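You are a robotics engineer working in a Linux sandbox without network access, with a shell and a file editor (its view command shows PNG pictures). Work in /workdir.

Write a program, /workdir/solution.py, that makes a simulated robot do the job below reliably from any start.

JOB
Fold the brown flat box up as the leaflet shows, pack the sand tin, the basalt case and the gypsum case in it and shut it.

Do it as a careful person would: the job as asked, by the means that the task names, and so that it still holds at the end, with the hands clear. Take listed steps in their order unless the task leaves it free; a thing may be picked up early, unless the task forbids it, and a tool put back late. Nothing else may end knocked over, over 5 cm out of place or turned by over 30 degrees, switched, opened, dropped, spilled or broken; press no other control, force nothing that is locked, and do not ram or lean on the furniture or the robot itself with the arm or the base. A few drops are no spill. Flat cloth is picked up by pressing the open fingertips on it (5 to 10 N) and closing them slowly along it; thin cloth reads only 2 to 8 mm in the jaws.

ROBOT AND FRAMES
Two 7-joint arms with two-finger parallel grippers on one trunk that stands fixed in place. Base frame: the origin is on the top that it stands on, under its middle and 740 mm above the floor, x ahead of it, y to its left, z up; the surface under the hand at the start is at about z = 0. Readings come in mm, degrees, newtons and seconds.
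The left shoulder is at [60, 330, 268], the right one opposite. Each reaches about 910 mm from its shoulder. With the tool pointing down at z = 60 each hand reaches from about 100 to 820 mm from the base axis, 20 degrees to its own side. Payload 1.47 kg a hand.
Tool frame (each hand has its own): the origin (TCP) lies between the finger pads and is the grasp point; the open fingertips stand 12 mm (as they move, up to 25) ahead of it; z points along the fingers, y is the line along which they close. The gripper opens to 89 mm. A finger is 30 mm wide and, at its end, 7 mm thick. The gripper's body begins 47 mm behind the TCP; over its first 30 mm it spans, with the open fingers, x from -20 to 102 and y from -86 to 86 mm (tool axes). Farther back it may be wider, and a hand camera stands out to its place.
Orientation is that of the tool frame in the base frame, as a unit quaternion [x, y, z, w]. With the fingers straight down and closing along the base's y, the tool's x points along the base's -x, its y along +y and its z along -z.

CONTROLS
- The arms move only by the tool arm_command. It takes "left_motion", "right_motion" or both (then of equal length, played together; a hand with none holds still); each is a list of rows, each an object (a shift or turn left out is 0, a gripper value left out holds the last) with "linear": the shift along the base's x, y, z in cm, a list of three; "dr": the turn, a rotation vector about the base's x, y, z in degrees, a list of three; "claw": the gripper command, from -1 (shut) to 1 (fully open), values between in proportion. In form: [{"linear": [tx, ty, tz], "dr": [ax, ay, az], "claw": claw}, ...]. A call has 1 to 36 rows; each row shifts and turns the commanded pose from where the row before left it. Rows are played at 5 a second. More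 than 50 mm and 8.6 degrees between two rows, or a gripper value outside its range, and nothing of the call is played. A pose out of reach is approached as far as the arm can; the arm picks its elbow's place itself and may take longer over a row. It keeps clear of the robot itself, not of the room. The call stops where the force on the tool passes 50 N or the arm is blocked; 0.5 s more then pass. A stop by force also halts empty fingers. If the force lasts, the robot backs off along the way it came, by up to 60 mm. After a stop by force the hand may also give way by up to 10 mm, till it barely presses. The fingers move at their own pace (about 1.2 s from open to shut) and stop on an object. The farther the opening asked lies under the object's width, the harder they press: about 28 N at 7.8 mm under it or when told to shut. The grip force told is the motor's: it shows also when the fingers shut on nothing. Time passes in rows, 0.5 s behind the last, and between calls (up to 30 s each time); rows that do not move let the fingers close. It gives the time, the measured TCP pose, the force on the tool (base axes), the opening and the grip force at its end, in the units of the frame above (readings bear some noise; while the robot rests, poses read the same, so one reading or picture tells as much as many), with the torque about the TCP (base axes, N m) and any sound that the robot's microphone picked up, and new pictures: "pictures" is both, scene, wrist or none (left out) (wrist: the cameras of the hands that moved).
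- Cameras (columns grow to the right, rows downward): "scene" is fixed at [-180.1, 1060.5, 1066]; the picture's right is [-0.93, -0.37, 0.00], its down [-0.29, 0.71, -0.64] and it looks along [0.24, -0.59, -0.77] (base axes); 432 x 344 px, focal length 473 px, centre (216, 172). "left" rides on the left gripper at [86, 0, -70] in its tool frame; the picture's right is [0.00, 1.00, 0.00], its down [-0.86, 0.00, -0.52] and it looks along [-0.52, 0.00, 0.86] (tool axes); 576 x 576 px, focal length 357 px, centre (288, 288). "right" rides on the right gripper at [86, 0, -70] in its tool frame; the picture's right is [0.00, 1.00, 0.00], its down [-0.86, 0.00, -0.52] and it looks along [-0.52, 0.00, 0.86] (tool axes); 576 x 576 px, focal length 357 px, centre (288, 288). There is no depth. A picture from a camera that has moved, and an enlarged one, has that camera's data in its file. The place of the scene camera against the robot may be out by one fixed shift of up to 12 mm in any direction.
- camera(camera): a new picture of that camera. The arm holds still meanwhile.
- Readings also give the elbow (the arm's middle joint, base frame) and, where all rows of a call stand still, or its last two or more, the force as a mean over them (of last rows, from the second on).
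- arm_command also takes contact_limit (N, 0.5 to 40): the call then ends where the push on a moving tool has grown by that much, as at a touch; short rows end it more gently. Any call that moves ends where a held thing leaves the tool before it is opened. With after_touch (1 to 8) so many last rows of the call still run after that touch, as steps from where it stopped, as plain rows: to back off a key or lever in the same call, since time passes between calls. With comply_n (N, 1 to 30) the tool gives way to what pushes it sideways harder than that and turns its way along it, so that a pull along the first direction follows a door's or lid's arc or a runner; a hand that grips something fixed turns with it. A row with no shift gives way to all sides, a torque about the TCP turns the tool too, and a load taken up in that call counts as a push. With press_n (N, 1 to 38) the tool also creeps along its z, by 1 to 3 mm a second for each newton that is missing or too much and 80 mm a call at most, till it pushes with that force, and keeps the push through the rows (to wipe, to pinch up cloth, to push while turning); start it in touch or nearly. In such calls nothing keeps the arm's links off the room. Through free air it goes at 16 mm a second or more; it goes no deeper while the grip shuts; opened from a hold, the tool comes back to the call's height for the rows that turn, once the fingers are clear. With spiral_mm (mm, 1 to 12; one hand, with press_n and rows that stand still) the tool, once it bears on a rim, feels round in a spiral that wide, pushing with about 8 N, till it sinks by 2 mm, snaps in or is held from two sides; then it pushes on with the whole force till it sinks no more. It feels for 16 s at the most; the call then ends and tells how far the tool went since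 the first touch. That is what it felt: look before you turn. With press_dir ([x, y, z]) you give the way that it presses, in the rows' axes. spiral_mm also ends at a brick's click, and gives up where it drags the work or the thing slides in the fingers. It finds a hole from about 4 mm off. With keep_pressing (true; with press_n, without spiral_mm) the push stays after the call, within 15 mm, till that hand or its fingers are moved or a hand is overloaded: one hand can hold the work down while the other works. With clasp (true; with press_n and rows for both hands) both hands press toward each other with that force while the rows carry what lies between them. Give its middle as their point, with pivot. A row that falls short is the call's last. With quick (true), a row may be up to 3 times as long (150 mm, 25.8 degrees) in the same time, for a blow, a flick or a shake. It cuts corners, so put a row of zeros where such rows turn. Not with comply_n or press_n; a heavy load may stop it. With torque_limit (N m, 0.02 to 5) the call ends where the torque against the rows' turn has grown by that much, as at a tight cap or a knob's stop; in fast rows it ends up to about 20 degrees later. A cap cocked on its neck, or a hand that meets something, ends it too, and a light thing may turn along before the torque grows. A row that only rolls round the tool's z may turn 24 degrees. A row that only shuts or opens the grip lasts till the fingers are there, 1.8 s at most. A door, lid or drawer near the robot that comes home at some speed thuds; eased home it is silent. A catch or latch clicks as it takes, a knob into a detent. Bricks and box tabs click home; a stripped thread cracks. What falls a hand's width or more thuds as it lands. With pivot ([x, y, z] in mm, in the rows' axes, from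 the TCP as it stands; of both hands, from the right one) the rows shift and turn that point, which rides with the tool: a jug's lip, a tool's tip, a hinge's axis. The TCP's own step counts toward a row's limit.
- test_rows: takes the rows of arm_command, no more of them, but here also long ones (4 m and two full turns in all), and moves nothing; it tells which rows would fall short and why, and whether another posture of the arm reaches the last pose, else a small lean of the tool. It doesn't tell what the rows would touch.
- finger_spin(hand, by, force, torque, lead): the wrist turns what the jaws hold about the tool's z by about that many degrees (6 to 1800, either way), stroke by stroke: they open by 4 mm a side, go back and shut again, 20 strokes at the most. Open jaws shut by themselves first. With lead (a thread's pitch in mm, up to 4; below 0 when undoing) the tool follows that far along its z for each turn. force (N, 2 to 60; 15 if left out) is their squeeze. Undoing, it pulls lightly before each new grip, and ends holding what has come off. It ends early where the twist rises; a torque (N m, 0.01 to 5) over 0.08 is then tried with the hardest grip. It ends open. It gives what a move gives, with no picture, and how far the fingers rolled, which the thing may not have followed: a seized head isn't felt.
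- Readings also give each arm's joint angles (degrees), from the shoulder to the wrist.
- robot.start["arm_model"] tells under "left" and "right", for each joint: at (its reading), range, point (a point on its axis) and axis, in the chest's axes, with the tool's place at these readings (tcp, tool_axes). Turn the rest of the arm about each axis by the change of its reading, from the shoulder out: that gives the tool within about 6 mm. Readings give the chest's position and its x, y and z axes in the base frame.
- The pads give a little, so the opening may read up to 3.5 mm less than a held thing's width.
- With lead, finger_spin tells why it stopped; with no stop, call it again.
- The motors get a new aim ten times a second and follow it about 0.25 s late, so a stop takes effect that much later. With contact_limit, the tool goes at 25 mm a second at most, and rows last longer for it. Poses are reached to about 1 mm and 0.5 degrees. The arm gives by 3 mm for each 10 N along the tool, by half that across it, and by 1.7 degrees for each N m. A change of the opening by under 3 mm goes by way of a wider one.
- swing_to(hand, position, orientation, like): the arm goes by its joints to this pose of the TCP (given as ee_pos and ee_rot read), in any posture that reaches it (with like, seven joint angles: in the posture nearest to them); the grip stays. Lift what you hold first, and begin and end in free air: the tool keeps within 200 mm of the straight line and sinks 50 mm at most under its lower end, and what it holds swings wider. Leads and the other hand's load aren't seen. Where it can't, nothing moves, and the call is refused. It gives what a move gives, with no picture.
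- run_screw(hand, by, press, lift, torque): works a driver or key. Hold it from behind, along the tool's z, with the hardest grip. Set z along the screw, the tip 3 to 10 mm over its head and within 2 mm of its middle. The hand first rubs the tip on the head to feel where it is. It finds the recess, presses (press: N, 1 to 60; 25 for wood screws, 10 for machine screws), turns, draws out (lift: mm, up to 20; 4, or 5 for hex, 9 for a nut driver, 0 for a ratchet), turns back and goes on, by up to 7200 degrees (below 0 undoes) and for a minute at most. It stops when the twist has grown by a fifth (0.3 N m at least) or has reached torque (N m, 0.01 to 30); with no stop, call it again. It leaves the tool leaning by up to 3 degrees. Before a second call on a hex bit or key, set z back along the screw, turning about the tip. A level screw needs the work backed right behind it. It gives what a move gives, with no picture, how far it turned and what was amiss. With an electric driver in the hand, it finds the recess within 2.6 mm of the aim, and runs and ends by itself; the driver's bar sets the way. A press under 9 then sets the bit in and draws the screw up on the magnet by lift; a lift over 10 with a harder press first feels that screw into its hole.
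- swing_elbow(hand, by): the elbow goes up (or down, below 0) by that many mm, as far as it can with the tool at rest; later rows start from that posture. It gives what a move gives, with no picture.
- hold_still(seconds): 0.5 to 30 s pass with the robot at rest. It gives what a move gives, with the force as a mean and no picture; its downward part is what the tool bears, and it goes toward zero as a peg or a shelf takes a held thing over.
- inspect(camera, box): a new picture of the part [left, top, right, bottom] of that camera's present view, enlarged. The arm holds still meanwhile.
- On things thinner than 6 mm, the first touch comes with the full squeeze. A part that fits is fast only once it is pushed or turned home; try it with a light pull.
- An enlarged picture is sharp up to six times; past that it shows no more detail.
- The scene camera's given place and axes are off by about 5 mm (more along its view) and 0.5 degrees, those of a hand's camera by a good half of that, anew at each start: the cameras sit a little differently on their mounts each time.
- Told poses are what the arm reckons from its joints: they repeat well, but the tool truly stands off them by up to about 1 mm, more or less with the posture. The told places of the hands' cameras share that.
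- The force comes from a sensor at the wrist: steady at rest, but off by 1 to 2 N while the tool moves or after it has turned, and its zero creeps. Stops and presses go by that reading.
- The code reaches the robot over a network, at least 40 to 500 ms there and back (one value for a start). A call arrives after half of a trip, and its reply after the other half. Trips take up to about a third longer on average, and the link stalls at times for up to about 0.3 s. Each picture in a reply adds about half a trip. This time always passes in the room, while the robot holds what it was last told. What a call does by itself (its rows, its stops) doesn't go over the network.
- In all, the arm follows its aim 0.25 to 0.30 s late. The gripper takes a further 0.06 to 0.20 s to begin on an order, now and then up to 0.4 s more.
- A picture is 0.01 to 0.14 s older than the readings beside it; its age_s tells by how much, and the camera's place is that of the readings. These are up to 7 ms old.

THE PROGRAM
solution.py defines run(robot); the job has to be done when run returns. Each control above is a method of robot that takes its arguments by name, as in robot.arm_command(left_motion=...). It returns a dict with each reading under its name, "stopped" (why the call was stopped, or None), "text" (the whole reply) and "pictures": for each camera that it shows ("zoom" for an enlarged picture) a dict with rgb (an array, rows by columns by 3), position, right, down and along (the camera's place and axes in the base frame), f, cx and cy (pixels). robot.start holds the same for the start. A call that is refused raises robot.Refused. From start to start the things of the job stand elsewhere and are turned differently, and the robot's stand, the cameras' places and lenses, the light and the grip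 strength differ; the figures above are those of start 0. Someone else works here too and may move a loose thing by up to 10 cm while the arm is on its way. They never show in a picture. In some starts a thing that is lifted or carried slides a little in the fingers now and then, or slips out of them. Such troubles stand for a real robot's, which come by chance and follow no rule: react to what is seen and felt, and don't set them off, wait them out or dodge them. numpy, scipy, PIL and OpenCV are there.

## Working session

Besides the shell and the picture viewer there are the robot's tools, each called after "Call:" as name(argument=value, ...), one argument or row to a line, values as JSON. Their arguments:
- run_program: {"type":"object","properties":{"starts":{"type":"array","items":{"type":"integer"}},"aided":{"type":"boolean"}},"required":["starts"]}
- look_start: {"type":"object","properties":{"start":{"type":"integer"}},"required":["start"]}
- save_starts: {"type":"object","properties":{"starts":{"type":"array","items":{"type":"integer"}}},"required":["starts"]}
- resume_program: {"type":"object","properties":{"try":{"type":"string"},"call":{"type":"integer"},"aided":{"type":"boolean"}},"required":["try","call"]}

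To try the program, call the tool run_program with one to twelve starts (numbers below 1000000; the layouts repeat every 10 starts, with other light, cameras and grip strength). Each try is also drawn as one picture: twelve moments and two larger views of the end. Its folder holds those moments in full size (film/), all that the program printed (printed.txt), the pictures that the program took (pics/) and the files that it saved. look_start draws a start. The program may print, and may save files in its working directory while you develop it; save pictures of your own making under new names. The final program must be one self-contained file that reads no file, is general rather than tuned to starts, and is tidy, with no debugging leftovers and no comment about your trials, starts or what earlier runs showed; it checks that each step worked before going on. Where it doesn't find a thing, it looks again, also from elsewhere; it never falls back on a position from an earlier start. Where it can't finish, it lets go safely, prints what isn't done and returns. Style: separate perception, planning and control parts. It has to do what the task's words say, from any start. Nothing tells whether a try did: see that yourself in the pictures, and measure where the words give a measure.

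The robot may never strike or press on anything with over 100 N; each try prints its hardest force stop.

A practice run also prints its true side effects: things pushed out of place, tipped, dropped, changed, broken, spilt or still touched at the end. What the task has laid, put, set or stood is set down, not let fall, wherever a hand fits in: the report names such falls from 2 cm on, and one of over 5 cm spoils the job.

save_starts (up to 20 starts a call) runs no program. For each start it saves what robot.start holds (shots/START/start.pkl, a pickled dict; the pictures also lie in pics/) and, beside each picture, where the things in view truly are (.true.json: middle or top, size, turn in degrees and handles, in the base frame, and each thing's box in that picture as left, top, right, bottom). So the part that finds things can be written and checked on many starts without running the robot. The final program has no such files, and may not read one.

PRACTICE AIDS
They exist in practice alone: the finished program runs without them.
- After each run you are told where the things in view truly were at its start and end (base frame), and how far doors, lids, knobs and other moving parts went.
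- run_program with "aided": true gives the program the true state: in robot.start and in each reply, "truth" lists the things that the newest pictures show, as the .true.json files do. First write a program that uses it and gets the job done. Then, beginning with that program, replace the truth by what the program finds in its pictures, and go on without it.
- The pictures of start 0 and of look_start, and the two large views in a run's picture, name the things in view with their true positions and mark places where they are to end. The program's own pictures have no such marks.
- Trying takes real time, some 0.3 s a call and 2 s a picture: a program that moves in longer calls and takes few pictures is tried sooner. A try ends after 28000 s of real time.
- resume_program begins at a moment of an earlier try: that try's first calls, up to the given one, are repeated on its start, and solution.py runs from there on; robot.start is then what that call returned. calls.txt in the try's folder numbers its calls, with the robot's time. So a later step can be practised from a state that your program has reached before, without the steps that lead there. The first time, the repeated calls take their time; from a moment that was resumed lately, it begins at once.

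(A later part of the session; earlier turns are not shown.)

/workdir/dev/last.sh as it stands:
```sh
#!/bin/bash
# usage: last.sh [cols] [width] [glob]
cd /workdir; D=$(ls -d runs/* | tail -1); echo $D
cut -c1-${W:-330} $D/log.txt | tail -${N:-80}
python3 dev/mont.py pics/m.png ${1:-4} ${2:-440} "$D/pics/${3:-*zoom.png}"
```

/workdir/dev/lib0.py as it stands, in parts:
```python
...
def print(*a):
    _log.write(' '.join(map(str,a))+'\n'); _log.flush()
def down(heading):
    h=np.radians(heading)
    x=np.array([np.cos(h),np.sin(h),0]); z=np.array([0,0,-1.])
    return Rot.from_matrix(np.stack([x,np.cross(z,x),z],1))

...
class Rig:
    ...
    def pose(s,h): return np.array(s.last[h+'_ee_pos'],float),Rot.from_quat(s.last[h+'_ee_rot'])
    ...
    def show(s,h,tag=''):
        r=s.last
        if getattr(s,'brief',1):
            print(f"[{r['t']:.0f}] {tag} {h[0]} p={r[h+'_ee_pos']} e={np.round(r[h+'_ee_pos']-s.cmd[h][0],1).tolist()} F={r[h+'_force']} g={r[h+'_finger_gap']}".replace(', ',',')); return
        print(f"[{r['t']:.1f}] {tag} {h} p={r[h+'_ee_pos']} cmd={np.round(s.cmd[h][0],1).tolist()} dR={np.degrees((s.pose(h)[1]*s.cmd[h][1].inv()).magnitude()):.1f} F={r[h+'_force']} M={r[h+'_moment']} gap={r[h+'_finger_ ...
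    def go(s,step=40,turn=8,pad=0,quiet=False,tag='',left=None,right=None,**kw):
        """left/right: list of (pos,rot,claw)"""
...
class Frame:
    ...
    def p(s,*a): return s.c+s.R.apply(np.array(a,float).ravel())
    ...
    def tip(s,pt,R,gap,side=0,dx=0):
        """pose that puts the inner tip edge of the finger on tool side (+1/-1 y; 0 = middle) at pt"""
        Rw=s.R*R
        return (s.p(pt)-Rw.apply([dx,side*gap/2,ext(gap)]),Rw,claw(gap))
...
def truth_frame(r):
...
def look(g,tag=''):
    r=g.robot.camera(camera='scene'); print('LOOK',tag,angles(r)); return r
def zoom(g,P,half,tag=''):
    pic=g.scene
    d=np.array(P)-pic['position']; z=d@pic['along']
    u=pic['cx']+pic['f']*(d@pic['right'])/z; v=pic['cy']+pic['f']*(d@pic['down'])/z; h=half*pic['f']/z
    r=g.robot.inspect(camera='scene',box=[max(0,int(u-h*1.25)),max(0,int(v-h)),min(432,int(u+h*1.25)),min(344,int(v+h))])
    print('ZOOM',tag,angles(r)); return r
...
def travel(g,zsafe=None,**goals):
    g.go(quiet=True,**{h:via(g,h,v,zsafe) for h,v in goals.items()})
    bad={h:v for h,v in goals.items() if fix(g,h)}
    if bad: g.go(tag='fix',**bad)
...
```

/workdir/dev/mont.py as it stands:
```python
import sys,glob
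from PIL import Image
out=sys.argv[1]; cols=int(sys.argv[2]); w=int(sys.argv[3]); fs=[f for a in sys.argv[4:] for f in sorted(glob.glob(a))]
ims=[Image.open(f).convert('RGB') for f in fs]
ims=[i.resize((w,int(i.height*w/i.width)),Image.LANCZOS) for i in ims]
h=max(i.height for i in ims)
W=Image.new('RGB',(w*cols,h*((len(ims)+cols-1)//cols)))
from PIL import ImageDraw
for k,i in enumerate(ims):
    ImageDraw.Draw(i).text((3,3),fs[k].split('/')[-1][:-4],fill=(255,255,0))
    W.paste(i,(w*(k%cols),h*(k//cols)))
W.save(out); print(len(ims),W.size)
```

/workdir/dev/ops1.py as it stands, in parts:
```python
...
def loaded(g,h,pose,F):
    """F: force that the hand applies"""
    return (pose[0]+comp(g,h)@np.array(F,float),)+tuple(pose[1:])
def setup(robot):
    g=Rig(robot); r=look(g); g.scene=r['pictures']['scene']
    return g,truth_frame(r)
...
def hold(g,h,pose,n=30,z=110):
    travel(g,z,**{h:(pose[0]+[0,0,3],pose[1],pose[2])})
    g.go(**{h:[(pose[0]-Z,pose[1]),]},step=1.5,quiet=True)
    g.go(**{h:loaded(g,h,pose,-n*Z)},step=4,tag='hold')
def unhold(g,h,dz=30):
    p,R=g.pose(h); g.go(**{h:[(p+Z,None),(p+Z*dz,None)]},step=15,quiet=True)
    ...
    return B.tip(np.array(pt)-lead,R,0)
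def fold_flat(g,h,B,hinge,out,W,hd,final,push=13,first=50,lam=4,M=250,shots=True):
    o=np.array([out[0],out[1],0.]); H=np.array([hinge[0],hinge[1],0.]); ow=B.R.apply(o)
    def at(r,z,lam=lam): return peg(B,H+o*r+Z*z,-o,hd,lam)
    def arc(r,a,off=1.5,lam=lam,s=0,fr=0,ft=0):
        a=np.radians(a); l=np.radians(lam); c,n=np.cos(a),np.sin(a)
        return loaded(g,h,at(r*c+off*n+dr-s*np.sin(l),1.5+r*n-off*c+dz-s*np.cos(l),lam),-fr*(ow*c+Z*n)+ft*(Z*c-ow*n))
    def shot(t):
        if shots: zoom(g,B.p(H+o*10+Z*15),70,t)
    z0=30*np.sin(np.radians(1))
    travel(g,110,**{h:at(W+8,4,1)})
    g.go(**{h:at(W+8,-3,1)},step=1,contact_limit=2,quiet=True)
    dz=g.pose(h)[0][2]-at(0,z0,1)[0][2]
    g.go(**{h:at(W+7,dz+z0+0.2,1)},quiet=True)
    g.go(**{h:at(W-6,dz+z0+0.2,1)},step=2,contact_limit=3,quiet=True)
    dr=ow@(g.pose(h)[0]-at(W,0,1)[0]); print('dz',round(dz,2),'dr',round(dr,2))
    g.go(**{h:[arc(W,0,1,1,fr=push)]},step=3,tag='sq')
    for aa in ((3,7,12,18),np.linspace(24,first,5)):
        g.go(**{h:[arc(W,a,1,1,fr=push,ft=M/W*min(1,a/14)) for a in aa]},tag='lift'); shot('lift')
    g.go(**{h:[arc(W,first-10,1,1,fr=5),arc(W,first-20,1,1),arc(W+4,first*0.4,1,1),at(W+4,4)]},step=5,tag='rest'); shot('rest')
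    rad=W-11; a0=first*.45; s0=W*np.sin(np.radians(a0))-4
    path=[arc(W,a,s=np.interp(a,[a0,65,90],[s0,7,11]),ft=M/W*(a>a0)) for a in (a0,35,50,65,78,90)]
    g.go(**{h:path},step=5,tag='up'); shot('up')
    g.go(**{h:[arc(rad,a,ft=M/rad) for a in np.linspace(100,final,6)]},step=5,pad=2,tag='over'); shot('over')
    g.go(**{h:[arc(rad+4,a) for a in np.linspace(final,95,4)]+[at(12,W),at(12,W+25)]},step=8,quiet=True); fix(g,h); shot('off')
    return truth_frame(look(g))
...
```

Call:
resume_program(
  try="018_start51",
  call=77,
  aided=true,
)

```text
start 51: the program ran to its end; ended at 223 s after 39 calls; force stops 0; side effects: none; picture: runs/020_start51/film.png
truly, at the start (base frame, mm): brown flat box middle [97.0, 167.0, 2.0], turned 4.0 degrees; sand tin middle [22.0, -116.0, 10.0], turned -17.0 degrees; brown flat box inside top [97.0, 169.0, 3.0], turned 4.0 degrees; basalt case middle [232.0, -152.0, 10.0], turned 60.0 degrees; gypsum case middle [121.0, -150.0, 10.0], turned 87.0 degrees; brown flat box right side middle [213.0, 176.0, 2.0], turned to 0.0 degrees (shut 90.0, open 0.0); brown flat box right back ear middle [204.0, 295.0, 2.0], turned to 0.0 degrees (shut 90.0, open 0.0); brown flat box right front ear middle [221.0, 53.0, 2.0], turned to -0.0 degrees (shut 90.0, open 0.0); brown flat box right lid wing middle [185.0, 414.0, 2.0], turned to 0.0 degrees (shut 90.0, open 0.0); brown flat box back wall middle [88.0, 288.0, 2.0], turned to -0.0 degrees (shut 90.0, open 0.0); brown flat box inner wall middle [110.0, -7.0, 2.0], turned to 0.0 degrees (shut 90.0, open 0.0); brown flat box front wall middle [106.0, 47.0, 2.0], turned to -0.0 degrees (shut 90.0, open 0.0); brown flat box wall top middle [108.0, 19.0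, 2.0], turned to -0.0 degrees (shut 90.0, open 0.0)
truly, at the end (base frame, mm): brown flat box middle [209.0, 6.0, 2.0], turned 0.0 degrees; sand tin middle [-100.0, -180.0, 10.0], turned 75.0 degrees; brown flat box inside top [209.0, 8.0, 3.0], turned 0.0 degrees; gypsum case middle [-152.0, -270.0, 10.0], turned 164.0 degrees; brown flat box lid middle [209.0, 242.0, 2.0], turned to 0.0 degrees (shut 90.0, open 0.0); brown flat box right lid wing middle [314.0, 246.0, 2.0], turned to 0.3 degrees (shut 90.0, open 0.0); brown flat box back wall middle [209.0, 127.0, 2.0], turned to -0.0 degrees (shut 90.0, open 0.0); brown flat box right back ear middle [324.0, 126.0, 2.0], turned to 1.1 degrees (shut 90.0, open 0.0); brown flat box lid flap middle [209.0, 353.0, 2.0], turned to 0.1 degrees (shut 90.0, open 0.0); brown flat box left lid wing middle [103.0, 246.0, 2.0], turned to 0.2 degrees (shut 90.0, open 0.0); brown flat box left back ear middle [93.0, 126.0, 2.0], turned to 0.3 degrees (shut 90.0, open 0.0); brown flat box front wall middle [209.0, -115.0, 2.0], turned to -0.0 degrees (shut 90.0, open 0.0); brown flat box wall top middle [209.0, -142.0, 2.0], turned to 0.2 degrees (shut 90.0, open 0.0); brown flat box right front ear middle [324.0, -116.0, 2.0], turned to 0.0 degrees (shut 90.0, open 0.0); brown flat box inner wall middle [209.0, -169.0, 2.0], turned to 0.0 degrees (shut 90.0, open 0.0); brown flat box right side middle [324.0, 6.0, 2.0], turned to 0.1 degrees (shut 90.0, open 0.0)
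truly, parts that move: brown flat box right side turns from 90 (shut) to 0 (open) degrees: 0 at the start, 0 to 0.1 on the way, 0.1 at the end; brown flat box right back ear turns from 90 (shut) to 0 (open) degrees: 0 at the start, 0 to 1.3 on the way, 1.1 at the end; brown flat box right front ear turns from 90 (shut) to 0 (open) degrees: -0 at the start, -0 to -0 on the way, 0 at the end; brown flat box right lid wing turns from 90 (shut) to 0 (open) degrees: 0 at the start, 0 to 0.3 on the way, 0.3 at the end; brown flat box back wall turns from 90 (shut) to 0 (open) degrees: -0 at the start, -0 to -0 on the way, -0 at the end; brown flat box inner wall turns from 90 (shut) to 0 (open) degrees: 0 at the start, 0 to 0 on the way, 0 at the end; brown flat box front wall turns from 90 (shut) to 0 (open) degrees: -0 at the start, -0 to 0.1 on the way, -0 at the end; brown flat box wall top turns from 90 (shut) to 0 (open) degrees: -0 at the start, -0 to 0.2 on the way, 0.2 at the end
```

```bash
cd /workdir && dev/last.sh 3 440 2>&1 | head -60
```

```text
runs/020_start51
LOOK  RBE=1.3 box=([208,133,2.0],1,0)
swing 168.3 [ 48. -33.   2. 152.   1.  62.  50.] []
swing 172.3 [-23. -30.   0. 149.   0.  60. -23.] []
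[179] hold l p=[234.2,373.9,27.4] e=[1.9,0.7,2.5] F=[0.5,0.1,6.5] g=0.0
[182] drag 8 3 l p=[234.8,342.4,27.4] e=[3.0,1.0,2.6] F=[-0.1,2.5,7.6] g=0.0
moved [  1.5 -31.1   0. ]
LOOK  RBE=1.2 box=([209,112,2.0],1,0)
[188] hold l p=[235.3,352.5,27.3] e=[1.7,-0.1,2.3] F=[0.6,-1.4,7.2] g=0.0
[190] drag 8 6 l p=[235.1,321.9,27.4] e=[2.1,1.2,2.4] F=[-1.5,2.8,8.2] g=0.0
moved [  0.8 -30.6  -0. ]
LOOK  RBE=1.2 box=([210,92,2.0],1,0)
[196] hold l p=[238.0,332.3,27.4] e=[1.6,-0.2,2.4] F=[-0.1,-1.8,7.0] g=0.0
[197] drag 8 10 l p=[236.5,301.8,27.5] e=[0.7,1.1,2.4] F=[-1.5,3.3,7.9] g=0.0
moved [ -0.7 -30.5   0.1]
LOOK  RBE=1.2 box=([210,73,2.0],0,0)
[203] hold l p=[238.5,313.5,27.3] e=[1.7,-0.2,4.4] F=[-1.5,-1.3,14.3] g=0.0
[206] drag 15 3 l p=[237.7,282.1,27.4] e=[2.1,1.6,4.3] F=[-0.7,4.9,14.7] g=0.0
moved [ -0.5 -31.1   0. ]
LOOK  RBE=1.2 box=([209,43,2.0],0,0)
[212] hold l p=[238.2,283.4,27.3] e=[2.3,-0.5,4.5] F=[0.8,0.5,12.7] g=0.0
[214] drag 15 6 l p=[236.0,252.1,27.2] e=[1.2,0.9,4.1] F=[-1.6,4.9,13.9] g=0.0
moved [ -1.2 -31.1  -0.2]
LOOK  RBE=1.1 box=([209,17,2.0],0,0)
[220] hold l p=[239.8,256.7,27.4] e=[1.1,-0.5,1.2] F=[-1.2,0.0,4.2] g=0.0
[222] drag 4 6 l p=[239.5,226.4,27.4] e=[1.1,-0.2,1.1] F=[-1.0,1.8,4.7] g=0.0
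moved [  0.5 -30.6   0. ]
LOOK  RBE=1.1 box=([209,6,2.0],0,0)
Traceback (most recent call last):
  File "/workdir/dev/mont.py", line 6, in <module>
    h=max(i.height for i in ims)
ValueError: max() iterable argument is empty
```

```bash
cd /workdir && python3 - <<'EOF'
t=open('dev/ops1.py').read()
t=t.replace("push=13,first=50","push=20,first=50")
t=t.replace("""    g.go(**{h:[arc(W,0,1,1,fr=push)]},step=3,tag='sq')""","""    oh='left' if h=='right' else 'right'; held=g.cmd[oh]
    g.go(**{h:[arc(W,0,1,1,fr=push)],oh:loaded(g,oh,held,ow*push/2)},step=4,tag='sq')""")
t=t.replace("""at(W+4,4)]},step=5,tag='rest')""","""at(W+4,4)],oh:held},step=5,tag='rest')""")
t+='''
def drag(g,h,B,to,pt,hd,n=22,step=4):
    P=B.tip([pt[0],pt[1],3],down(hd),0); d=np.array([to[0],to[1],0])-B.c
    hold(g,h,P,n,z=70)
    g.go(**{h:loaded(g,h,(P[0]+d,P[1]),n*(.38*d/np.linalg.norm(d)-Z))},step=step,tag='drag')
    unhold(g,h); return truth_frame(look(g))
'''
open('dev/ops1.py','w').write(t)
EOF
cat > dev/e6.py <<'EOF'
def run(robot):
    g,B=setup(robot)
    B=drag(g,'left',B,(215,-70),(30,240),0)
    travel(g,130,right=B.tip([-150,-65,100],down(0),0))
    hold(g,'left',B.tip([60,-20,3],down(0),0),38)
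    fold_flat(g,'right',B,(-91.5,-65),(-1,0),48,0,150)
EOF
cat dev/lib0.py dev/ops1.py dev/e6.py > solution.py; tail -1 runs/020*/calls.txt
```

```text
116 222.8 s camera
```

Call:
resume_program(
  try="020_start51",
  call=116,
  aided=true,
)

```text
start 51: the program ran to its end; ended at 273 s after 29 calls; force stops 0; side effects: post box is still touched; picture: runs/021_start51/film.png
truly, at the start (base frame, mm): brown flat box middle [97.0, 167.0, 2.0], turned 4.0 degrees; sand tin middle [22.0, -116.0, 10.0], turned -17.0 degrees; brown flat box inside top [97.0, 169.0, 3.0], turned 4.0 degrees; basalt case middle [232.0, -152.0, 10.0], turned 60.0 degrees; gypsum case middle [121.0, -150.0, 10.0], turned 87.0 degrees; brown flat box right side middle [213.0, 176.0, 2.0], turned to 0.0 degrees (shut 90.0, open 0.0); brown flat box right back ear middle [204.0, 295.0, 2.0], turned to 0.0 degrees (shut 90.0, open 0.0); brown flat box right front ear middle [221.0, 53.0, 2.0], turned to -0.0 degrees (shut 90.0, open 0.0); brown flat box right lid wing middle [185.0, 414.0, 2.0], turned to 0.0 degrees (shut 90.0, open 0.0); brown flat box back wall middle [88.0, 288.0, 2.0], turned to -0.0 degrees (shut 90.0, open 0.0); brown flat box inner wall middle [110.0, -7.0, 2.0], turned to 0.0 degrees (shut 90.0, open 0.0); brown flat box front wall middle [106.0, 47.0, 2.0], turned to -0.0 degrees (shut 90.0, open 0.0); brown flat box wall top middle [108.0, 19.0, 2.0], turned to -0.0 degrees (shut 90.0, open 0.0)
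truly, at the end (base frame, mm): brown flat box middle [229.0, -66.0, 2.0], turned 1.0 degrees; sand tin middle [-100.0, -180.0, 10.0], turned 75.0 degrees; brown flat box inside top [229.0, -64.0, 3.0], turned 1.0 degrees; gypsum case middle [-152.0, -270.0, 10.0], turned 164.0 degrees; brown flat box right side middle [345.0, -63.0, 2.0], turned to 0.1 degrees (shut 90.0, open 0.0); brown flat box front wall middle [232.0, -187.0, 2.0], turned to 0.0 degrees (shut 90.0, open 0.0); brown flat box left front ear middle [117.0, -191.0, 2.0], turned to 0.0 degrees (shut 90.0, open 0.0); brown flat box left side middle [114.0, -69.0, 2.0], turned to 1.3 degrees (shut 90.0, open 0.0); brown flat box right front ear middle [348.0, -186.0, 2.0], turned to 0.0 degrees (shut 90.0, open 0.0); brown flat box wall top middle [233.0, -214.0, 2.0], turned to 0.2 degrees (shut 90.0, open 0.0); brown flat box back wall middle [227.0, 55.0, 2.0], turned to 0.0 degrees (shut 90.0, open 0.0); brown flat box inner wall middle [234.0, -241.0, 2.0], turned to 0.0 degrees (shut 90.0, open 0.0); brown flat box right back ear middle [342.0, 57.0, 2.0], turned to 1.1 degrees (shut 90.0, open 0.0); brown flat box lid middle [224.0, 170.0, 2.0], turned to -0.0 degrees (shut 90.0, open 0.0); brown flat box right lid wing middle [329.0, 176.0, 2.0], turned to 0.4 degrees (shut 90.0, open 0.0); brown flat box left lid wing middle [118.0, 171.0, 2.0], turned to 0.3 degrees (shut 90.0, open 0.0)
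truly, parts that move: brown flat box right side turns from 90 (shut) to 0 (open) degrees: 0 at the start, 0 to 0.1 on the way, 0.1 at the end; brown flat box right back ear turns from 90 (shut) to 0 (open) degrees: 0 at the start, 0 to 1.3 on the way, 1.1 at the end; brown flat box right front ear turns from 90 (shut) to 0 (open) degrees: -0 at the start, -0 to -0 on the way, 0 at the end; brown flat box right lid wing turns from 90 (shut) to 0 (open) degrees: 0 at the start, 0 to 0.5 on the way, 0.4 at the end; brown flat box back wall turns from 90 (shut) to 0 (open) degrees: -0 at the start, -0.1 to 0.1 on the way, 0 at the end; brown flat box inner wall turns from 90 (shut) to 0 (open) degrees: 0 at the start, 0 to 0 on the way, 0 at the end; brown flat box front wall turns from 90 (shut) to 0 (open) degrees: -0 at the start, -0 to 0.1 on the way, 0 at the end; brown flat box wall top turns from 90 (shut) to 0 (open) degrees: -0 at the start, -0 to 0.2 on the way, 0.2 at the end
```

```bash
cd /workdir && dev/last.sh 3 440 2>&1 | head -60
```

```text
runs/021_start51
LOOK  RBE=1.1 box=([209,6,2.0],0,0)
[228] hold l p=[239.0,246.1,27.2] e=[1.8,-1.3,6.7] F=[-0.4,-2.3,18.8] g=0.0
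[232] drag l p=[244.3,169.1,27.1] e=[1.9,0.9,6.0] F=[-1.7,7.5,19.2] g=0.0
LOOK  RBE=1.1 box=([212,-68,2.0],-1,0)
[243] hold l p=[272.4,-88.2,26.3] e=[1.8,-8.6,20.9] F=[-0.3,-3.2,34.9] g=0.0
dz 0.14 dr -6.16
[253] sq l p=[265.3,-87.4,26.7] e=[2.0,-8.6,21.7] F=[0.5,0.2,3.0] g=0.0
[253] sq r p=[71.3,-128.9,24.9] e=[0.6,0.3,0.1] F=[-1.8,-0.6,-0.2] g=0.0
[254] lift r p=[73.1,-128.9,39.0] e=[-0.1,0.4,-0.4] F=[0.1,0.2,-0.2] g=0.0
ZOOM lift LS=1.3 RBE=1.1 box=([226,-65,2.0],1,0)
[257] lift r p=[86.4,-132.0,57.8] e=[0.7,-0.3,-0.4] F=[-0.1,0.3,-0.3] g=0.0
ZOOM lift LS=1.3 RBE=1.1 box=([226,-65,2.0],1,0)
[260] rest l p=[271.9,-88.0,26.6] e=[1.3,-8.4,21.2] F=[-2.0,0.7,3.9] g=0.0
[260] rest r p=[51.9,-131.5,27.2] e=[0.8,-0.3,-0.1] F=[-0.2,0.2,-0.2] g=0.0
ZOOM rest LS=1.3 RBE=1.1 box=([229,-66,2.0],1,0)
[264] up r p=[111.1,-131.5,61.8] e=[0.6,-0.1,-0.1] F=[-0.4,0.2,-0.1] g=0.0
ZOOM up LS=1.3 RBE=1.1 box=([229,-66,2.0],1,0)
[268] over r p=[141.7,-134.0,42.3] e=[-0.0,-1.2,-0.5] F=[-0.3,0.0,0.0] g=0.0
ZOOM over LS=1.3 RBE=1.1 box=([229,-66,2.0],1,0)
ZOOM off LS=1.3 RBE=1.1 box=([229,-66,2.0],1,0)
LOOK  LS=1.3 RBE=1.1 box=([229,-66,2.0],1,0)
6 (1320, 700)
```

```bash
cd /workdir && python3 - <<'EOF'
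t=open('dev/ops1.py').read()
a=t.index("    travel(g,110,**{h:at(W+8,4,1)})"); b=t.index("    for aa in ((3,7")
t=t[:a]+'''    travel(g,110,**{h:at(W+6,3,1)})
    g.go(**{h:at(W+6,-1.2,1)},step=1.2,tag='table')
    dz=g.pose(h)[0][2]-at(0,z0,1)[0][2]; dr=0
    oh='left' if h=='right' else 'right'; held=g.cmd[oh]
    g.go(**{h:[at(W+5,dz+z0+.1,1),arc(W,0,1,1),arc(W,0,1,1,fr=push*.6)],oh:[held,held,loaded(g,oh,held,ow*push/2)]},step=2.5,tag='edge')
    dr=ow@(g.pose(h)[0]-at(W,0,1)[0]); print('dz',round(dz,2),'dr',round(dr,2))
    g.go(**{h:[arc(W,0,1,1,fr=push)]},step=4,tag='sq')
'''+t[b:]
open('dev/ops1.py','w').write(t)
EOF
cat > dev/e6.py <<'EOF'
def run(robot):
    g,B=setup(robot)
    hold(g,'left',B.tip([60,-20,3],down(0),0),40)
    fold_flat(g,'right',B,(-91.5,-65),(-1,0),48,0,150)
EOF
cat dev/lib0.py dev/ops1.py dev/e6.py > solution.py; sed -n 117,130p runs/021*/calls.txt | tr '\n' ';'
```

```text
117 223.1 s camera;118 225.2 s arm_command;119 226.5 s arm_command;120 227.7 s arm_command;121 232.4 s arm_command;122 233.8 s arm_command;123 234.0 s camera;124 236.8 s arm_command;125 240.0 s arm_command;126 241.3 s arm_command;127 243.3 s arm_command;128 246.9 s arm_command;129 248.6 s arm_command;130 249.5 s arm_command;
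```

Call:
resume_program(
  try="021_start51",
  call=124,
  aided=true,
)

```text
start 51: the program ran to its end; ended at 273 s after 21 calls; force stops 0; side effects: post box is still touched; picture: runs/022_start51/film.png
truly, at the start (base frame, mm): brown flat box middle [97.0, 167.0, 2.0], turned 4.0 degrees; sand tin middle [22.0, -116.0, 10.0], turned -17.0 degrees; brown flat box inside top [97.0, 169.0, 3.0], turned 4.0 degrees; basalt case middle [232.0, -152.0, 10.0], turned 60.0 degrees; gypsum case middle [121.0, -150.0, 10.0], turned 87.0 degrees; brown flat box right side middle [213.0, 176.0, 2.0], turned to 0.0 degrees (shut 90.0, open 0.0); brown flat box right back ear middle [204.0, 295.0, 2.0], turned to 0.0 degrees (shut 90.0, open 0.0); brown flat box right front ear middle [221.0, 53.0, 2.0], turned to -0.0 degrees (shut 90.0, open 0.0); brown flat box right lid wing middle [185.0, 414.0, 2.0], turned to 0.0 degrees (shut 90.0, open 0.0); brown flat box back wall middle [88.0, 288.0, 2.0], turned to -0.0 degrees (shut 90.0, open 0.0); brown flat box inner wall middle [110.0, -7.0, 2.0], turned to 0.0 degrees (shut 90.0, open 0.0); brown flat box front wall middle [106.0, 47.0, 2.0], turned to -0.0 degrees (shut 90.0, open 0.0); brown flat box wall top middle [108.0, 19.0, 2.0], turned to -0.0 degrees (shut 90.0, open 0.0)
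truly, at the end (base frame, mm): brown flat box middle [213.0, -68.0, 2.0], turned 0.0 degrees; sand tin middle [-100.0, -180.0, 10.0], turned 75.0 degrees; brown flat box inside top [213.0, -66.0, 3.0], turned 0.0 degrees; gypsum case middle [-152.0, -270.0, 10.0], turned 164.0 degrees; brown flat box right side middle [329.0, -68.0, 2.0], turned to 0.2 degrees (shut 90.0, open 0.0); brown flat box left front ear middle [111.0, -189.0, 24.0], turned to -9.1 degrees (shut 90.0, open 0.0); brown flat box left side middle [116.0, -67.0, 25.0], turned to 76.7 degrees (shut 90.0, open 0.0); brown flat box right front ear middle [328.0, -191.0, 2.0], turned to 0.0 degrees (shut 90.0, open 0.0); brown flat box front wall middle [212.0, -188.0, 2.0], turned to 0.0 degrees (shut 90.0, open 0.0); brown flat box wall top middle [212.0, -216.0, 2.0], turned to 0.2 degrees (shut 90.0, open 0.0); brown flat box right back ear middle [329.0, 52.0, 2.0], turned to 1.1 degrees (shut 90.0, open 0.0); brown flat box back wall middle [214.0, 53.0, 2.0], turned to 0.1 degrees (shut 90.0, open 0.0); brown flat box inner wall middle [212.0, -243.0, 2.0], turned to 0.0 degrees (shut 90.0, open 0.0); brown flat box left back ear middle [112.0, 53.0, 24.0], turned to -9.2 degrees (shut 90.0, open 0.0); brown flat box lid middle [214.0, 169.0, 2.0], turned to -0.1 degrees (shut 90.0, open 0.0); brown flat box right lid wing middle [320.0, 171.0, 2.0], turned to 0.4 degrees (shut 90.0, open 0.0)
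truly, parts that move: brown flat box right side turns from 90 (shut) to 0 (open) degrees: 0 at the start, 0 to 0.2 on the way, 0.2 at the end; brown flat box right back ear turns from 90 (shut) to 0 (open) degrees: 0 at the start, 0 to 1.1 on the way, 1.1 at the end; brown flat box right front ear turns from 90 (shut) to 0 (open) degrees: -0 at the start, -0 to -0 on the way, 0 at the end; brown flat box right lid wing turns from 90 (shut) to 0 (open) degrees: 0 at the start, 0 to 0.5 on the way, 0.4 at the end; brown flat box back wall turns from 90 (shut) to 0 (open) degrees: -0 at the start, -0.1 to 0.1 on the way, 0.1 at the end; brown flat box inner wall turns from 90 (shut) to 0 (open) degrees: 0 at the start, 0 to 0 on the way, 0 at the end; brown flat box front wall turns from 90 (shut) to 0 (open) degrees: -0 at the start, -0 to -0 on the way, 0 at the end; brown flat box wall top turns from 90 (shut) to 0 (open) degrees: -0 at the start, -0 to 0.2 on the way, 0.2 at the end
```

```bash
cd /workdir && dev/last.sh 3 440 2>&1 | head -60
```

```text
runs/022_start51
LOOK  RBE=1.1 box=([212,-68,2.0],-1,0)
[244] hold l p=[271.5,-87.6,26.1] e=[1.0,-8.5,21.9] F=[-0.4,-5.9,35.4] g=0.0
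[249] table r p=[50.7,-130.8,24.6] e=[0.4,0.3,1.7] F=[1.0,-0.3,3.8] g=0.0
[252] edge l p=[271.3,-87.3,26.2] e=[8.0,-9.0,22.3] F=[9.5,-6.5,36.4] g=0.0
[252] edge r p=[56.8,-131.2,24.5] e=[-4.3,-1.2,0.0] F=[-11.0,0.9,-0.1] g=0.0
dz -0.06 dr -0.48
[253] sq r p=[57.3,-131.5,25.2] e=[-7.6,-2.4,0.6] F=[-18.2,1.5,-0.9] g=0.0
[254] lift r p=[60.0,-131.9,38.0] e=[-7.3,-2.7,-1.1] F=[-18.3,0.8,-1.7] g=0.0
ZOOM lift LS=16.4 RBE=1.1 box=([213,-68,2.0],0,0)
[256] lift r p=[74.9,-131.8,61.3] e=[-5.0,-0.3,3.4] F=[-16.7,-1.0,11.3] g=0.0
ZOOM lift LS=50.3 RBE=1.1 box=([213,-68,1.0],0,0)
[259] rest l p=[272.1,-86.6,26.1] e=[1.6,-7.5,21.9] F=[0.0,-3.2,37.5] g=0.0
[259] rest r p=[51.3,-130.7,28.3] e=[0.2,0.4,1.0] F=[0.7,0.8,-0.9] g=0.0
ZOOM rest LS=22.0 RBE=1.1 box=([213,-68,2.0],0,0)
[264] up r p=[104.0,-131.0,63.0] e=[-0.8,0.3,1.3] F=[-4.0,0.5,1.8] g=0.0
ZOOM up LS=92.1 RBE=1.1 box=([213,-68,2.0],0,0)
[268] over r p=[134.8,-131.7,47.4] e=[-1.2,1.1,4.8] F=[-6.1,1.6,11.7] g=0.0
ZOOM over LBE=-24.5 LFE=-24.5 LS=145.5 RBE=1.1 box=([213,-68,1.0],0,0)
ZOOM off LBE=-9.2 LFE=-9.1 LS=76.7 RBE=1.1 box=([213,-68,2.0],0,0)
LOOK  LBE=-9.2 LFE=-9.1 LS=76.7 RBE=1.1 box=([213,-68,2.0],0,0)
6 (1320, 700)
```

```bash
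cd /workdir && python3 - <<'EOF'
t=open('dev/ops1.py').read()
t=t.replace("arc(rad,a,ft=M/rad) for a in np.linspace(100,final,6)","arc(rad,a,ft=M/rad+extra*np.clip((a-130)/15,0,1)) for a in np.linspace(100,final,6)").replace("M=250,shots","M=250,extra=6,shots")
t=t.replace("g.go(**{h:[arc(rad,a,ft=M/rad+extra*np.clip((a-130)/15,0,1)) for a in np.linspace(100,final,6)]},step=5,pad=2,tag='over'); shot('over')","g.go(**{h:[arc(rad,a,ft=M/rad+extra*np.clip((a-130)/15,0,1)) for a in np.linspace(100,final,6)]},step=5,pad=2,tag='over'); zoom(g,B.p(H+o*10+Z*15),70,'over')")
t+='''
def fold_ear(g,h,B,su,sv,hd,final,r=33,z=20):
    H=np.array([su*91.5,-92.5 if sv<0 else 94,z])
    def at(a,dz=0,r=r):
        a=np.radians(a); e=np.array([-su*np.sin(a),sv*np.cos(a),0]); n=np.array([su*np.cos(a),sv*np.sin(a),0])
        return B.tip(H+e*r+n*17+Z*dz,down(hd),0)
    travel(g,100,**{h:at(-28)})
    g.go(**{h:[at(a) for a in np.linspace(-15,final,14)]},step=10,pad=1,tag='ear'); zoom(g,B.p(H),70,'ear')
    g.go(**{h:[at(a) for a in np.linspace(final,75,6)]+[at(75,45)]},step=20,quiet=True)
    return truth_frame(look(g))
'''
open('dev/ops1.py','w').write(t)
EOF
cat > dev/e6.py <<'EOF'
def run(robot):
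    g,B=setup(robot)
    hold(g,'left',B.tip([60,-20,3],down(0),0),40)
    B=fold_flat(g,'right',B,(-91.5,-65),(-1,0),48,0,160,shots=False)
    unhold(g,'left',80)
    travel(g,110,left=B.tip([0,150,90],down(90),0))
    travel(g,110,right=B.tip([150,-30,90],down(0),0))
    hold(g,'left',B.tip([-40,30,3],down(90),0),40)
    B=fold_flat(g,'right',B,(91.5,-20),(1,0),48,0,164,shots=False)
    unhold(g,'left',80)
    hold(g,'left',B.tip([0,170,3],down(90),0),15)
    B=fold_ear(g,'right',B,1,-1,0,160)
    B=fold_ear(g,'right',B,-1,-1,0,170)
    unhold(g,'left',80)
    hold(g,'right',B.tip([30,-170,3],down(0),0),15)
    B=fold_ear(g,'left',B,1,1,0,170)
    B=fold_ear(g,'left',B,-1,1,0,178)
    unhold(g,'right',80)
EOF
cat dev/lib0.py dev/ops1.py dev/e6.py > solution.py
```

```text
(no output)
```

Call:
resume_program(
  try="021_start51",
  call=124,
  aided=true,
)

```text
start 51: the program ran to its end; ended at 369 s after 66 calls; force stops 5, the hardest at 73 N; side effects: none; picture: runs/023_start51/film.png
truly, at the start (base frame, mm): brown flat box middle [97.0, 167.0, 2.0], turned 4.0 degrees; sand tin middle [22.0, -116.0, 10.0], turned -17.0 degrees; brown flat box inside top [97.0, 169.0, 3.0], turned 4.0 degrees; basalt case middle [232.0, -152.0, 10.0], turned 60.0 degrees; gypsum case middle [121.0, -150.0, 10.0], turned 87.0 degrees; brown flat box right side middle [213.0, 176.0, 2.0], turned to 0.0 degrees (shut 90.0, open 0.0); brown flat box right back ear middle [204.0, 295.0, 2.0], turned to 0.0 degrees (shut 90.0, open 0.0); brown flat box right front ear middle [221.0, 53.0, 2.0], turned to -0.0 degrees (shut 90.0, open 0.0); brown flat box right lid wing middle [185.0, 414.0, 2.0], turned to 0.0 degrees (shut 90.0, open 0.0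); brown flat box back wall middle [88.0, 288.0, 2.0], turned to -0.0 degrees (shut 90.0, open 0.0); brown flat box inner wall middle [110.0, -7.0, 2.0], turned to 0.0 degrees (shut 90.0, open 0.0); brown flat box front wall middle [106.0, 47.0, 2.0], turned to -0.0 degrees (shut 90.0, open 0.0); brown flat box wall top middle [108.0, 19.0, 2.0], turned to -0.0 degrees (shut 90.0, open 0.0)
truly, at the end (base frame, mm): brown flat box middle [201.0, -47.0, 2.0], turned -11.0 degrees; sand tin middle [-100.0, -180.0, 10.0], turned 75.0 degrees; brown flat box inside top [202.0, -46.0, 3.0], turned -11.0 degrees; brown flat box left back ear middle [150.0, 56.0, 30.0], turned to 91.8 degrees (shut 90.0, open 0.0); brown flat box back wall middle [224.0, 71.0, 2.0], turned to 0.1 degrees (shut 90.0, open 0.0); brown flat box wall top middle [174.0, -193.0, 2.0], turned to 0.5 degrees (shut 90.0, open 0.0); brown flat box right front ear middle [284.0, -185.0, 24.0], turned to -25.6 degrees (shut 90.0, open 0.0); brown flat box front wall middle [179.0, -166.0, 2.0], turned to -0.5 degrees (shut 90.0, open 0.0); brown flat box inner wall middle [169.0, -219.0, 2.0], turned to 0.4 degrees (shut 90.0, open 0.0); brown flat box left side middle [107.0, -29.0, 25.0], turned to 78.3 degrees (shut 90.0, open 0.0); brown flat box right back ear middle [288.0, 38.0, 29.0], turned to 75.0 degrees (shut 90.0, open 0.0); brown flat box left lid wing middle [142.0, 208.0, 2.0], turned to 0.3 degrees (shut 90.0, open 0.0); brown flat box lid middle [245.0, 185.0, 2.0], turned to 0.0 degrees (shut 90.0, open 0.0); brown flat box left front ear middle [73.0, -145.0, 23.0], turned to -24.9 degrees (shut 90.0, open 0.0); brown flat box right side middle [294.0, -65.0, 26.0], turned to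 82.6 degrees (shut 90.0, open 0.0); brown flat box right lid wing middle [350.0, 168.0, 2.0], turned to 0.4 degrees (shut 90.0, open 0.0)
truly, parts that move: brown flat box right side turns from 90 (shut) to 0 (open) degrees: 0 at the start, 0 to 159.3 on the way, 82.6 at the end; brown flat box right back ear turns from 90 (shut) to 0 (open) degrees: 0 at the start, -70.7 to 140 on the way, 75 at the end; brown flat box right front ear turns from 90 (shut) to 0 (open) degrees: -0 at the start, -70.7 to -0 on the way, -25.6 at the end; brown flat box right lid wing turns from 90 (shut) to 0 (open) degrees: 0 at the start, 0 to 0.5 on the way, 0.4 at the end; brown flat box back wall turns from 90 (shut) to 0 (open) degrees: -0 at the start, -0.9 to 1 on the way, 0.1 at the end; brown flat box inner wall turns from 90 (shut) to 0 (open) degrees: 0 at the start, 0 to 1.9 on the way, 0.4 at the end; brown flat box front wall turns from 90 (shut) to 0 (open) degrees: -0 at the start, -4.3 to 1 on the way, -0.5 at the end; brown flat box wall top turns from 90 (shut) to 0 (open) degrees: -0 at the start, -0.1 to 1.5 on the way, 0.5 at the end
```

```bash
cd /workdir && dev/last.sh 3 440 2>&1 | head -60
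```

```text
runs/023_start51
LOOK  RBE=1.1 box=([212,-68,2.0],-1,0)
[244] hold l p=[271.3,-87.7,26.1] e=[0.8,-8.5,21.9] F=[-0.5,-5.9,35.2] g=0.0
[249] table r p=[50.4,-130.9,24.4] e=[0.1,0.2,1.5] F=[1.3,-0.9,4.8] g=0.0
[252] edge l p=[271.2,-87.3,26.2] e=[7.9,-9.0,22.4] F=[8.3,-8.1,35.7] g=0.0
[252] edge r p=[56.6,-131.3,24.4] e=[-4.5,-1.3,0.1] F=[-11.2,0.0,0.7] g=0.0
dz -0.26 dr -0.29
[253] sq r p=[57.1,-131.5,24.7] e=[-7.6,-2.4,0.4] F=[-18.7,1.3,0.9] g=0.0
[254] lift r p=[59.9,-131.6,38.6] e=[-7.1,-2.4,-0.3] F=[-18.8,0.7,-1.4] g=0.0
[256] lift r p=[74.0,-131.6,60.9] e=[-5.7,-0.1,3.2] F=[-16.9,-1.5,11.4] g=0.0
[259] rest l p=[272.0,-86.8,26.0] e=[1.5,-7.6,21.8] F=[0.5,-4.4,35.9] g=0.0
[259] rest r p=[51.4,-131.4,27.9] e=[0.3,-0.3,0.6] F=[0.9,1.0,-1.0] g=0.0
[263] up r p=[104.3,-130.6,63.4] e=[-0.3,0.7,1.9] F=[-3.9,0.9,1.5] g=0.0
[266] over r p=[138.7,-130.9,40.7] e=[-0.2,2.9,6.2] F=[-5.2,4.2,13.4] g=0.0
ZOOM over LBE=-68.8 LFE=-68.8 LS=158.5 RBE=1.1 box=([213,-68,1.0],0,0)
LOOK  LBE=-33.0 LFE=-33.0 LS=81.6 RBE=1.1 box=([213,-68,2.0],0,0)
[284] hold l p=[173.6,-36.7,26.9] e=[2.9,-10.3,16.7] F=[-1.6,-2.1,38.7] g=0.0
[288] table r p=[375.2,-89.8,23.1] e=[1.4,-0.5,0.2] F=[1.0,0.8,-1.1] g=0.0
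[291] edge l p=[173.9,-36.6,26.9] e=[-1.1,-9.6,16.0] F=[-8.8,-0.5,40.7] g=0.0
[291] edge r p=[366.0,-90.2,23.5] e=[6.6,-1.2,1.8] F=[9.9,-0.1,-0.9] g=0.0
dz -1.56 dr -1.75
[292] sq r p=[365.4,-90.7,24.0] e=[13.2,-1.8,3.2] F=[19.6,0.3,-0.9] g=0.0
[294] lift r p=[362.5,-91.2,37.6] e=[12.9,-2.0,2.6] F=[20.1,-0.8,-1.5] g=0.0
[296] lift r p=[347.7,-91.2,59.7] e=[10.9,0.1,7.1] F=[16.2,0.1,8.8] g=0.0
[299] rest l p=[172.7,-36.3,26.9] e=[2.0,-9.9,16.7] F=[-2.2,-1.8,39.3] g=0.0
[299] rest r p=[374.2,-89.5,28.4] e=[1.2,-0.2,1.1] F=[0.8,1.0,-1.3] g=0.0
[303] up r p=[319.7,-88.0,62.9] e=[3.3,0.7,3.2] F=[5.6,0.5,1.2] g=0.0
[307] over r p=[285.1,-88.2,41.0] e=[4.5,2.7,11.9] F=[5.0,1.7,20.6] g=0.0
ZOOM over LBE=-33.0 LFE=-33.0 LS=81.6 RBE=-70.7 RFE=-70.7 RS=159.3 box=([212,-67,1.0],-1,0)
LOOK  LBE=-33.0 LFE=-33.0 LS=81.6 RBE=-35.0 RFE=-34.9 RS=82.3 box=([212,-67,1.0],-1,0)
[318] hold l p=[214.4,104.3,26.9] e=[2.4,-2.3,5.3] F=[-1.6,-2.3,12.0] g=0.0
   NOTE ['stopped in row 1 (right hand): the force on the tool passed its limit at 69 N (the readings are from after the stop); the commanded pose is now the measured one']
[322] fix r p=[349.1,-182.0,61.1] e=[16.4,0.1,16.7] F=[2.0,2.0,3.2] g=0.0
   NOTE ['stopped in row 6 (right hand): the force on the tool passed its limit at 55 N (the readings are from after the stop); the commanded pose is now the measured one']
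[324] ear r p=[336.7,-185.8,65.7] e=[61.2,-50.8,21.3] F=[1.2,1.5,1.9] g=0.0
ZOOM ear FW=0.8 LBE=-33.0 LF=0.7 RBE=-35.0 RFE=-33.9 RS=76.4 box=([208,-66,2.0],-3,0)
LOOK  LBE=-33.0 LF=0.7 RBE=-34.9 RFE=-31.9 RS=82.4 box=([166,-53,2.0],-10,0)
   NOTE ['stopped in row 11 (right hand): the force on the tool passed its limit at 50 N (the readings are from after the stop); the commanded pose is now the measured one']
   NOTE ['stopped in row 4 (right hand): the force on the tool passed its limit at 71 N (the readings are from after the stop); the commanded pose is now the measured one']
[333] ear r p=[24.5,-144.4,68.6] e=[-62.3,-41.8,24.2] F=[-0.8,-1.5,5.5] g=0.0
ZOOM ear BW=-0.9 FW=0.9 L=0.7 LBE=-31.7 LFE=-23.5 LS=79.0 RBE=-34.9 RS=82.4 box=([167,-53,2.0],-10,0)
   NOTE ['stopped in row 4 (right hand): the force on the tool passed its limit at 73 N (the readings are from after the stop); the commanded pose is now the measured one']
LOOK  FW=1.0 LBE=-31.6 LFE=-23.8 LS=79.1 RBE=-34.9 RS=82.2 box=([215,-23,2.0],-11,0)
[344] hold r p=[211.3,-195.9,27.1] e=[0.1,1.0,4.4] F=[1.3,4.0,10.6] g=0.0
[349] fix l p=[363.4,64.3,50.0] e=[6.7,-2.5,5.6] F=[11.2,-0.2,11.3] g=0.0
[353] ear l p=[295.1,33.3,40.9] e=[0.1,6.2,-3.5] F=[4.6,15.0,3.1] g=0.0
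ZOOM ear LBE=-26.4 LFE=-24.9 LS=81.3 RBE=140.0 RFE=-25.6 RS=84.8 box=([201,-50,2.0],-11,0)
LOOK  LBE=-26.4 LFE=-24.9 LS=81.3 RBE=75.1 RFE=-25.6 RS=82.7 box=([200,-48,2.0],-10,0)
[360] fix l p=[100.6,87.1,43.2] e=[-0.0,-0.1,-1.2] F=[-1.2,0.5,0.4] g=0.0
[364] ear l p=[139.8,25.2,44.0] e=[0.9,-0.6,-0.4] F=[0.9,0.5,0.5] g=0.0
ZOOM ear LBE=172.0 LFE=-24.9 LS=78.3 RBE=75.1 RFE=-25.6 RS=82.6 box=([201,-48,2.0],-11,0)
LOOK  LBE=91.8 LFE=-24.9 LS=78.3 RBE=75.0 RFE=-25.6 RS=82.6 box=([201,-48,2.0],-11,0)
6 (1320, 700)
```

```bash
cd /workdir && python3 - <<'EOF'
t=open('dev/ops1.py').read()
t=t.replace("extra=6,shots","extra=3,dwell=20,shots").replace("tag='over'); zoom(","tag='over'); g.last=g.robot.hold_still(seconds=dwell); g.show(h,'dwelt'); zoom(")
t=t.replace("    travel(g,100,**{h:at(-28)})\n","    travel(g,100,**{h:at(-42,35)}); g.go(**{h:at(-42)},step=5,quiet=True)\n")
open('dev/ops1.py','w').write(t)
t=open('dev/e6.py').read()
t=t.replace("48,0,160,","48,0,149,").replace("48,0,164,","48,0,149,dwell=30,").replace("0,160)","0,168)").replace("0,178)","0,174)")
open('dev/e6.py','w').write(t)
t=open('dev/ops1.py').read()
for k in ('table','edge','sq','rest','up'): t=t.replace(f"tag='{k}'",f"tag='{k}',quiet=not shots")
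open('dev/ops1.py','w').write(t)
EOF
cat dev/lib0.py dev/ops1.py dev/e6.py > solution.py
```

```text
(no output)
```

Call:
resume_program(
  try="021_start51",
  call=124,
  aided=true,
)

```text
start 51: the program ran to its end; ended at 423 s after 70 calls; force stops 0; side effects: none; picture: runs/024_start51/film.png
truly, at the start (base frame, mm): brown flat box middle [97.0, 167.0, 2.0], turned 4.0 degrees; sand tin middle [22.0, -116.0, 10.0], turned -17.0 degrees; brown flat box inside top [97.0, 169.0, 3.0], turned 4.0 degrees; basalt case middle [232.0, -152.0, 10.0], turned 60.0 degrees; gypsum case middle [121.0, -150.0, 10.0], turned 87.0 degrees; brown flat box right side middle [213.0, 176.0, 2.0], turned to 0.0 degrees (shut 90.0, open 0.0); brown flat box right back ear middle [204.0, 295.0, 2.0], turned to 0.0 degrees (shut 90.0, open 0.0); brown flat box right front ear middle [221.0, 53.0, 2.0], turned to -0.0 degrees (shut 90.0, open 0.0); brown flat box right lid wing middle [185.0, 414.0, 2.0], turned to 0.0 degrees (shut 90.0, open 0.0); brown flat box back wall middle [88.0, 288.0, 2.0], turned to -0.0 degrees (shut 90.0, open 0.0); brown flat box inner wall middle [110.0, -7.0, 2.0], turned to 0.0 degrees (shut 90.0, open 0.0); brown flat box front wall middle [106.0, 47.0, 2.0], turned to -0.0 degrees (shut 90.0, open 0.0); brown flat box wall top middle [108.0, 19.0, 2.0], turned to -0.0 degrees (shut 90.0, open 0.0)
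truly, at the end (base frame, mm): brown flat box middle [210.0, -65.0, 2.0], turned -1.0 degrees; sand tin middle [-100.0, -180.0, 10.0], turned 75.0 degrees; brown flat box inside top [210.0, -64.0, 3.0], turned -1.0 degrees; basalt case middle [270.0, -380.0, 10.0], turned -13.0 degrees; brown flat box left back ear middle [144.0, 30.0, 29.0], turned to 88.8 degrees (shut 90.0, open 0.0); brown flat box back wall middle [212.0, 55.0, 2.0], turned to -0.1 degrees (shut 90.0, open 0.0); brown flat box inner wall middle [207.0, -240.0, 2.0], turned to 0.2 degrees (shut 90.0, open 0.0); brown flat box wall top middle [207.0, -213.0, 2.0], turned to -0.2 degrees (shut 90.0, open 0.0); brown flat box right front ear middle [275.0, -161.0, 30.0], turned to 88.0 degrees (shut 90.0, open 0.0); brown flat box front wall middle [208.0, -186.0, 2.0], turned to 0.0 degrees (shut 90.0, open 0.0); brown flat box left side middle [115.0, -64.0, 26.0], turned to 81.8 degrees (shut 90.0, open 0.0); brown flat box right back ear middle [281.0, 27.0, 30.0], turned to 89.9 degrees (shut 90.0, open 0.0); brown flat box left lid wing middle [108.0, 176.0, 2.0], turned to 0.2 degrees (shut 90.0, open 0.0); brown flat box lid middle [214.0, 171.0, 2.0], turned to 0.1 degrees (shut 90.0, open 0.0); brown flat box left front ear middle [105.0, -185.0, 24.0], turned to -16.7 degrees (shut 90.0, open 0.0); brown flat box right side middle [306.0, -67.0, 25.0], turned to 80.2 degrees (shut 90.0, open 0.0)
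truly, parts that move: brown flat box right side turns from 90 (shut) to 0 (open) degrees: 0 at the start, 0 to 146.4 on the way, 80.2 at the end; brown flat box right back ear turns from 90 (shut) to 0 (open) degrees: 0 at the start, -27.9 to 169.2 on the way, 89.9 at the end; brown flat box right front ear turns from 90 (shut) to 0 (open) degrees: -0 at the start, -27.9 to 166 on the way, 88 at the end; brown flat box right lid wing turns from 90 (shut) to 0 (open) degrees: 0 at the start, 0 to 0.4 on the way, 0.4 at the end; brown flat box back wall turns from 90 (shut) to 0 (open) degrees: -0 at the start, -0.1 to 0.3 on the way, -0.1 at the end; brown flat box inner wall turns from 90 (shut) to 0 (open) degrees: 0 at the start, 0 to 0.2 on the way, 0.2 at the end; brown flat box front wall turns from 90 (shut) to 0 (open) degrees: -0 at the start, -0.2 to -0 on the way, 0 at the end; brown flat box wall top turns from 90 (shut) to 0 (open) degrees: -0 at the start, -0.2 to 0.2 on the way, -0.2 at the end
```

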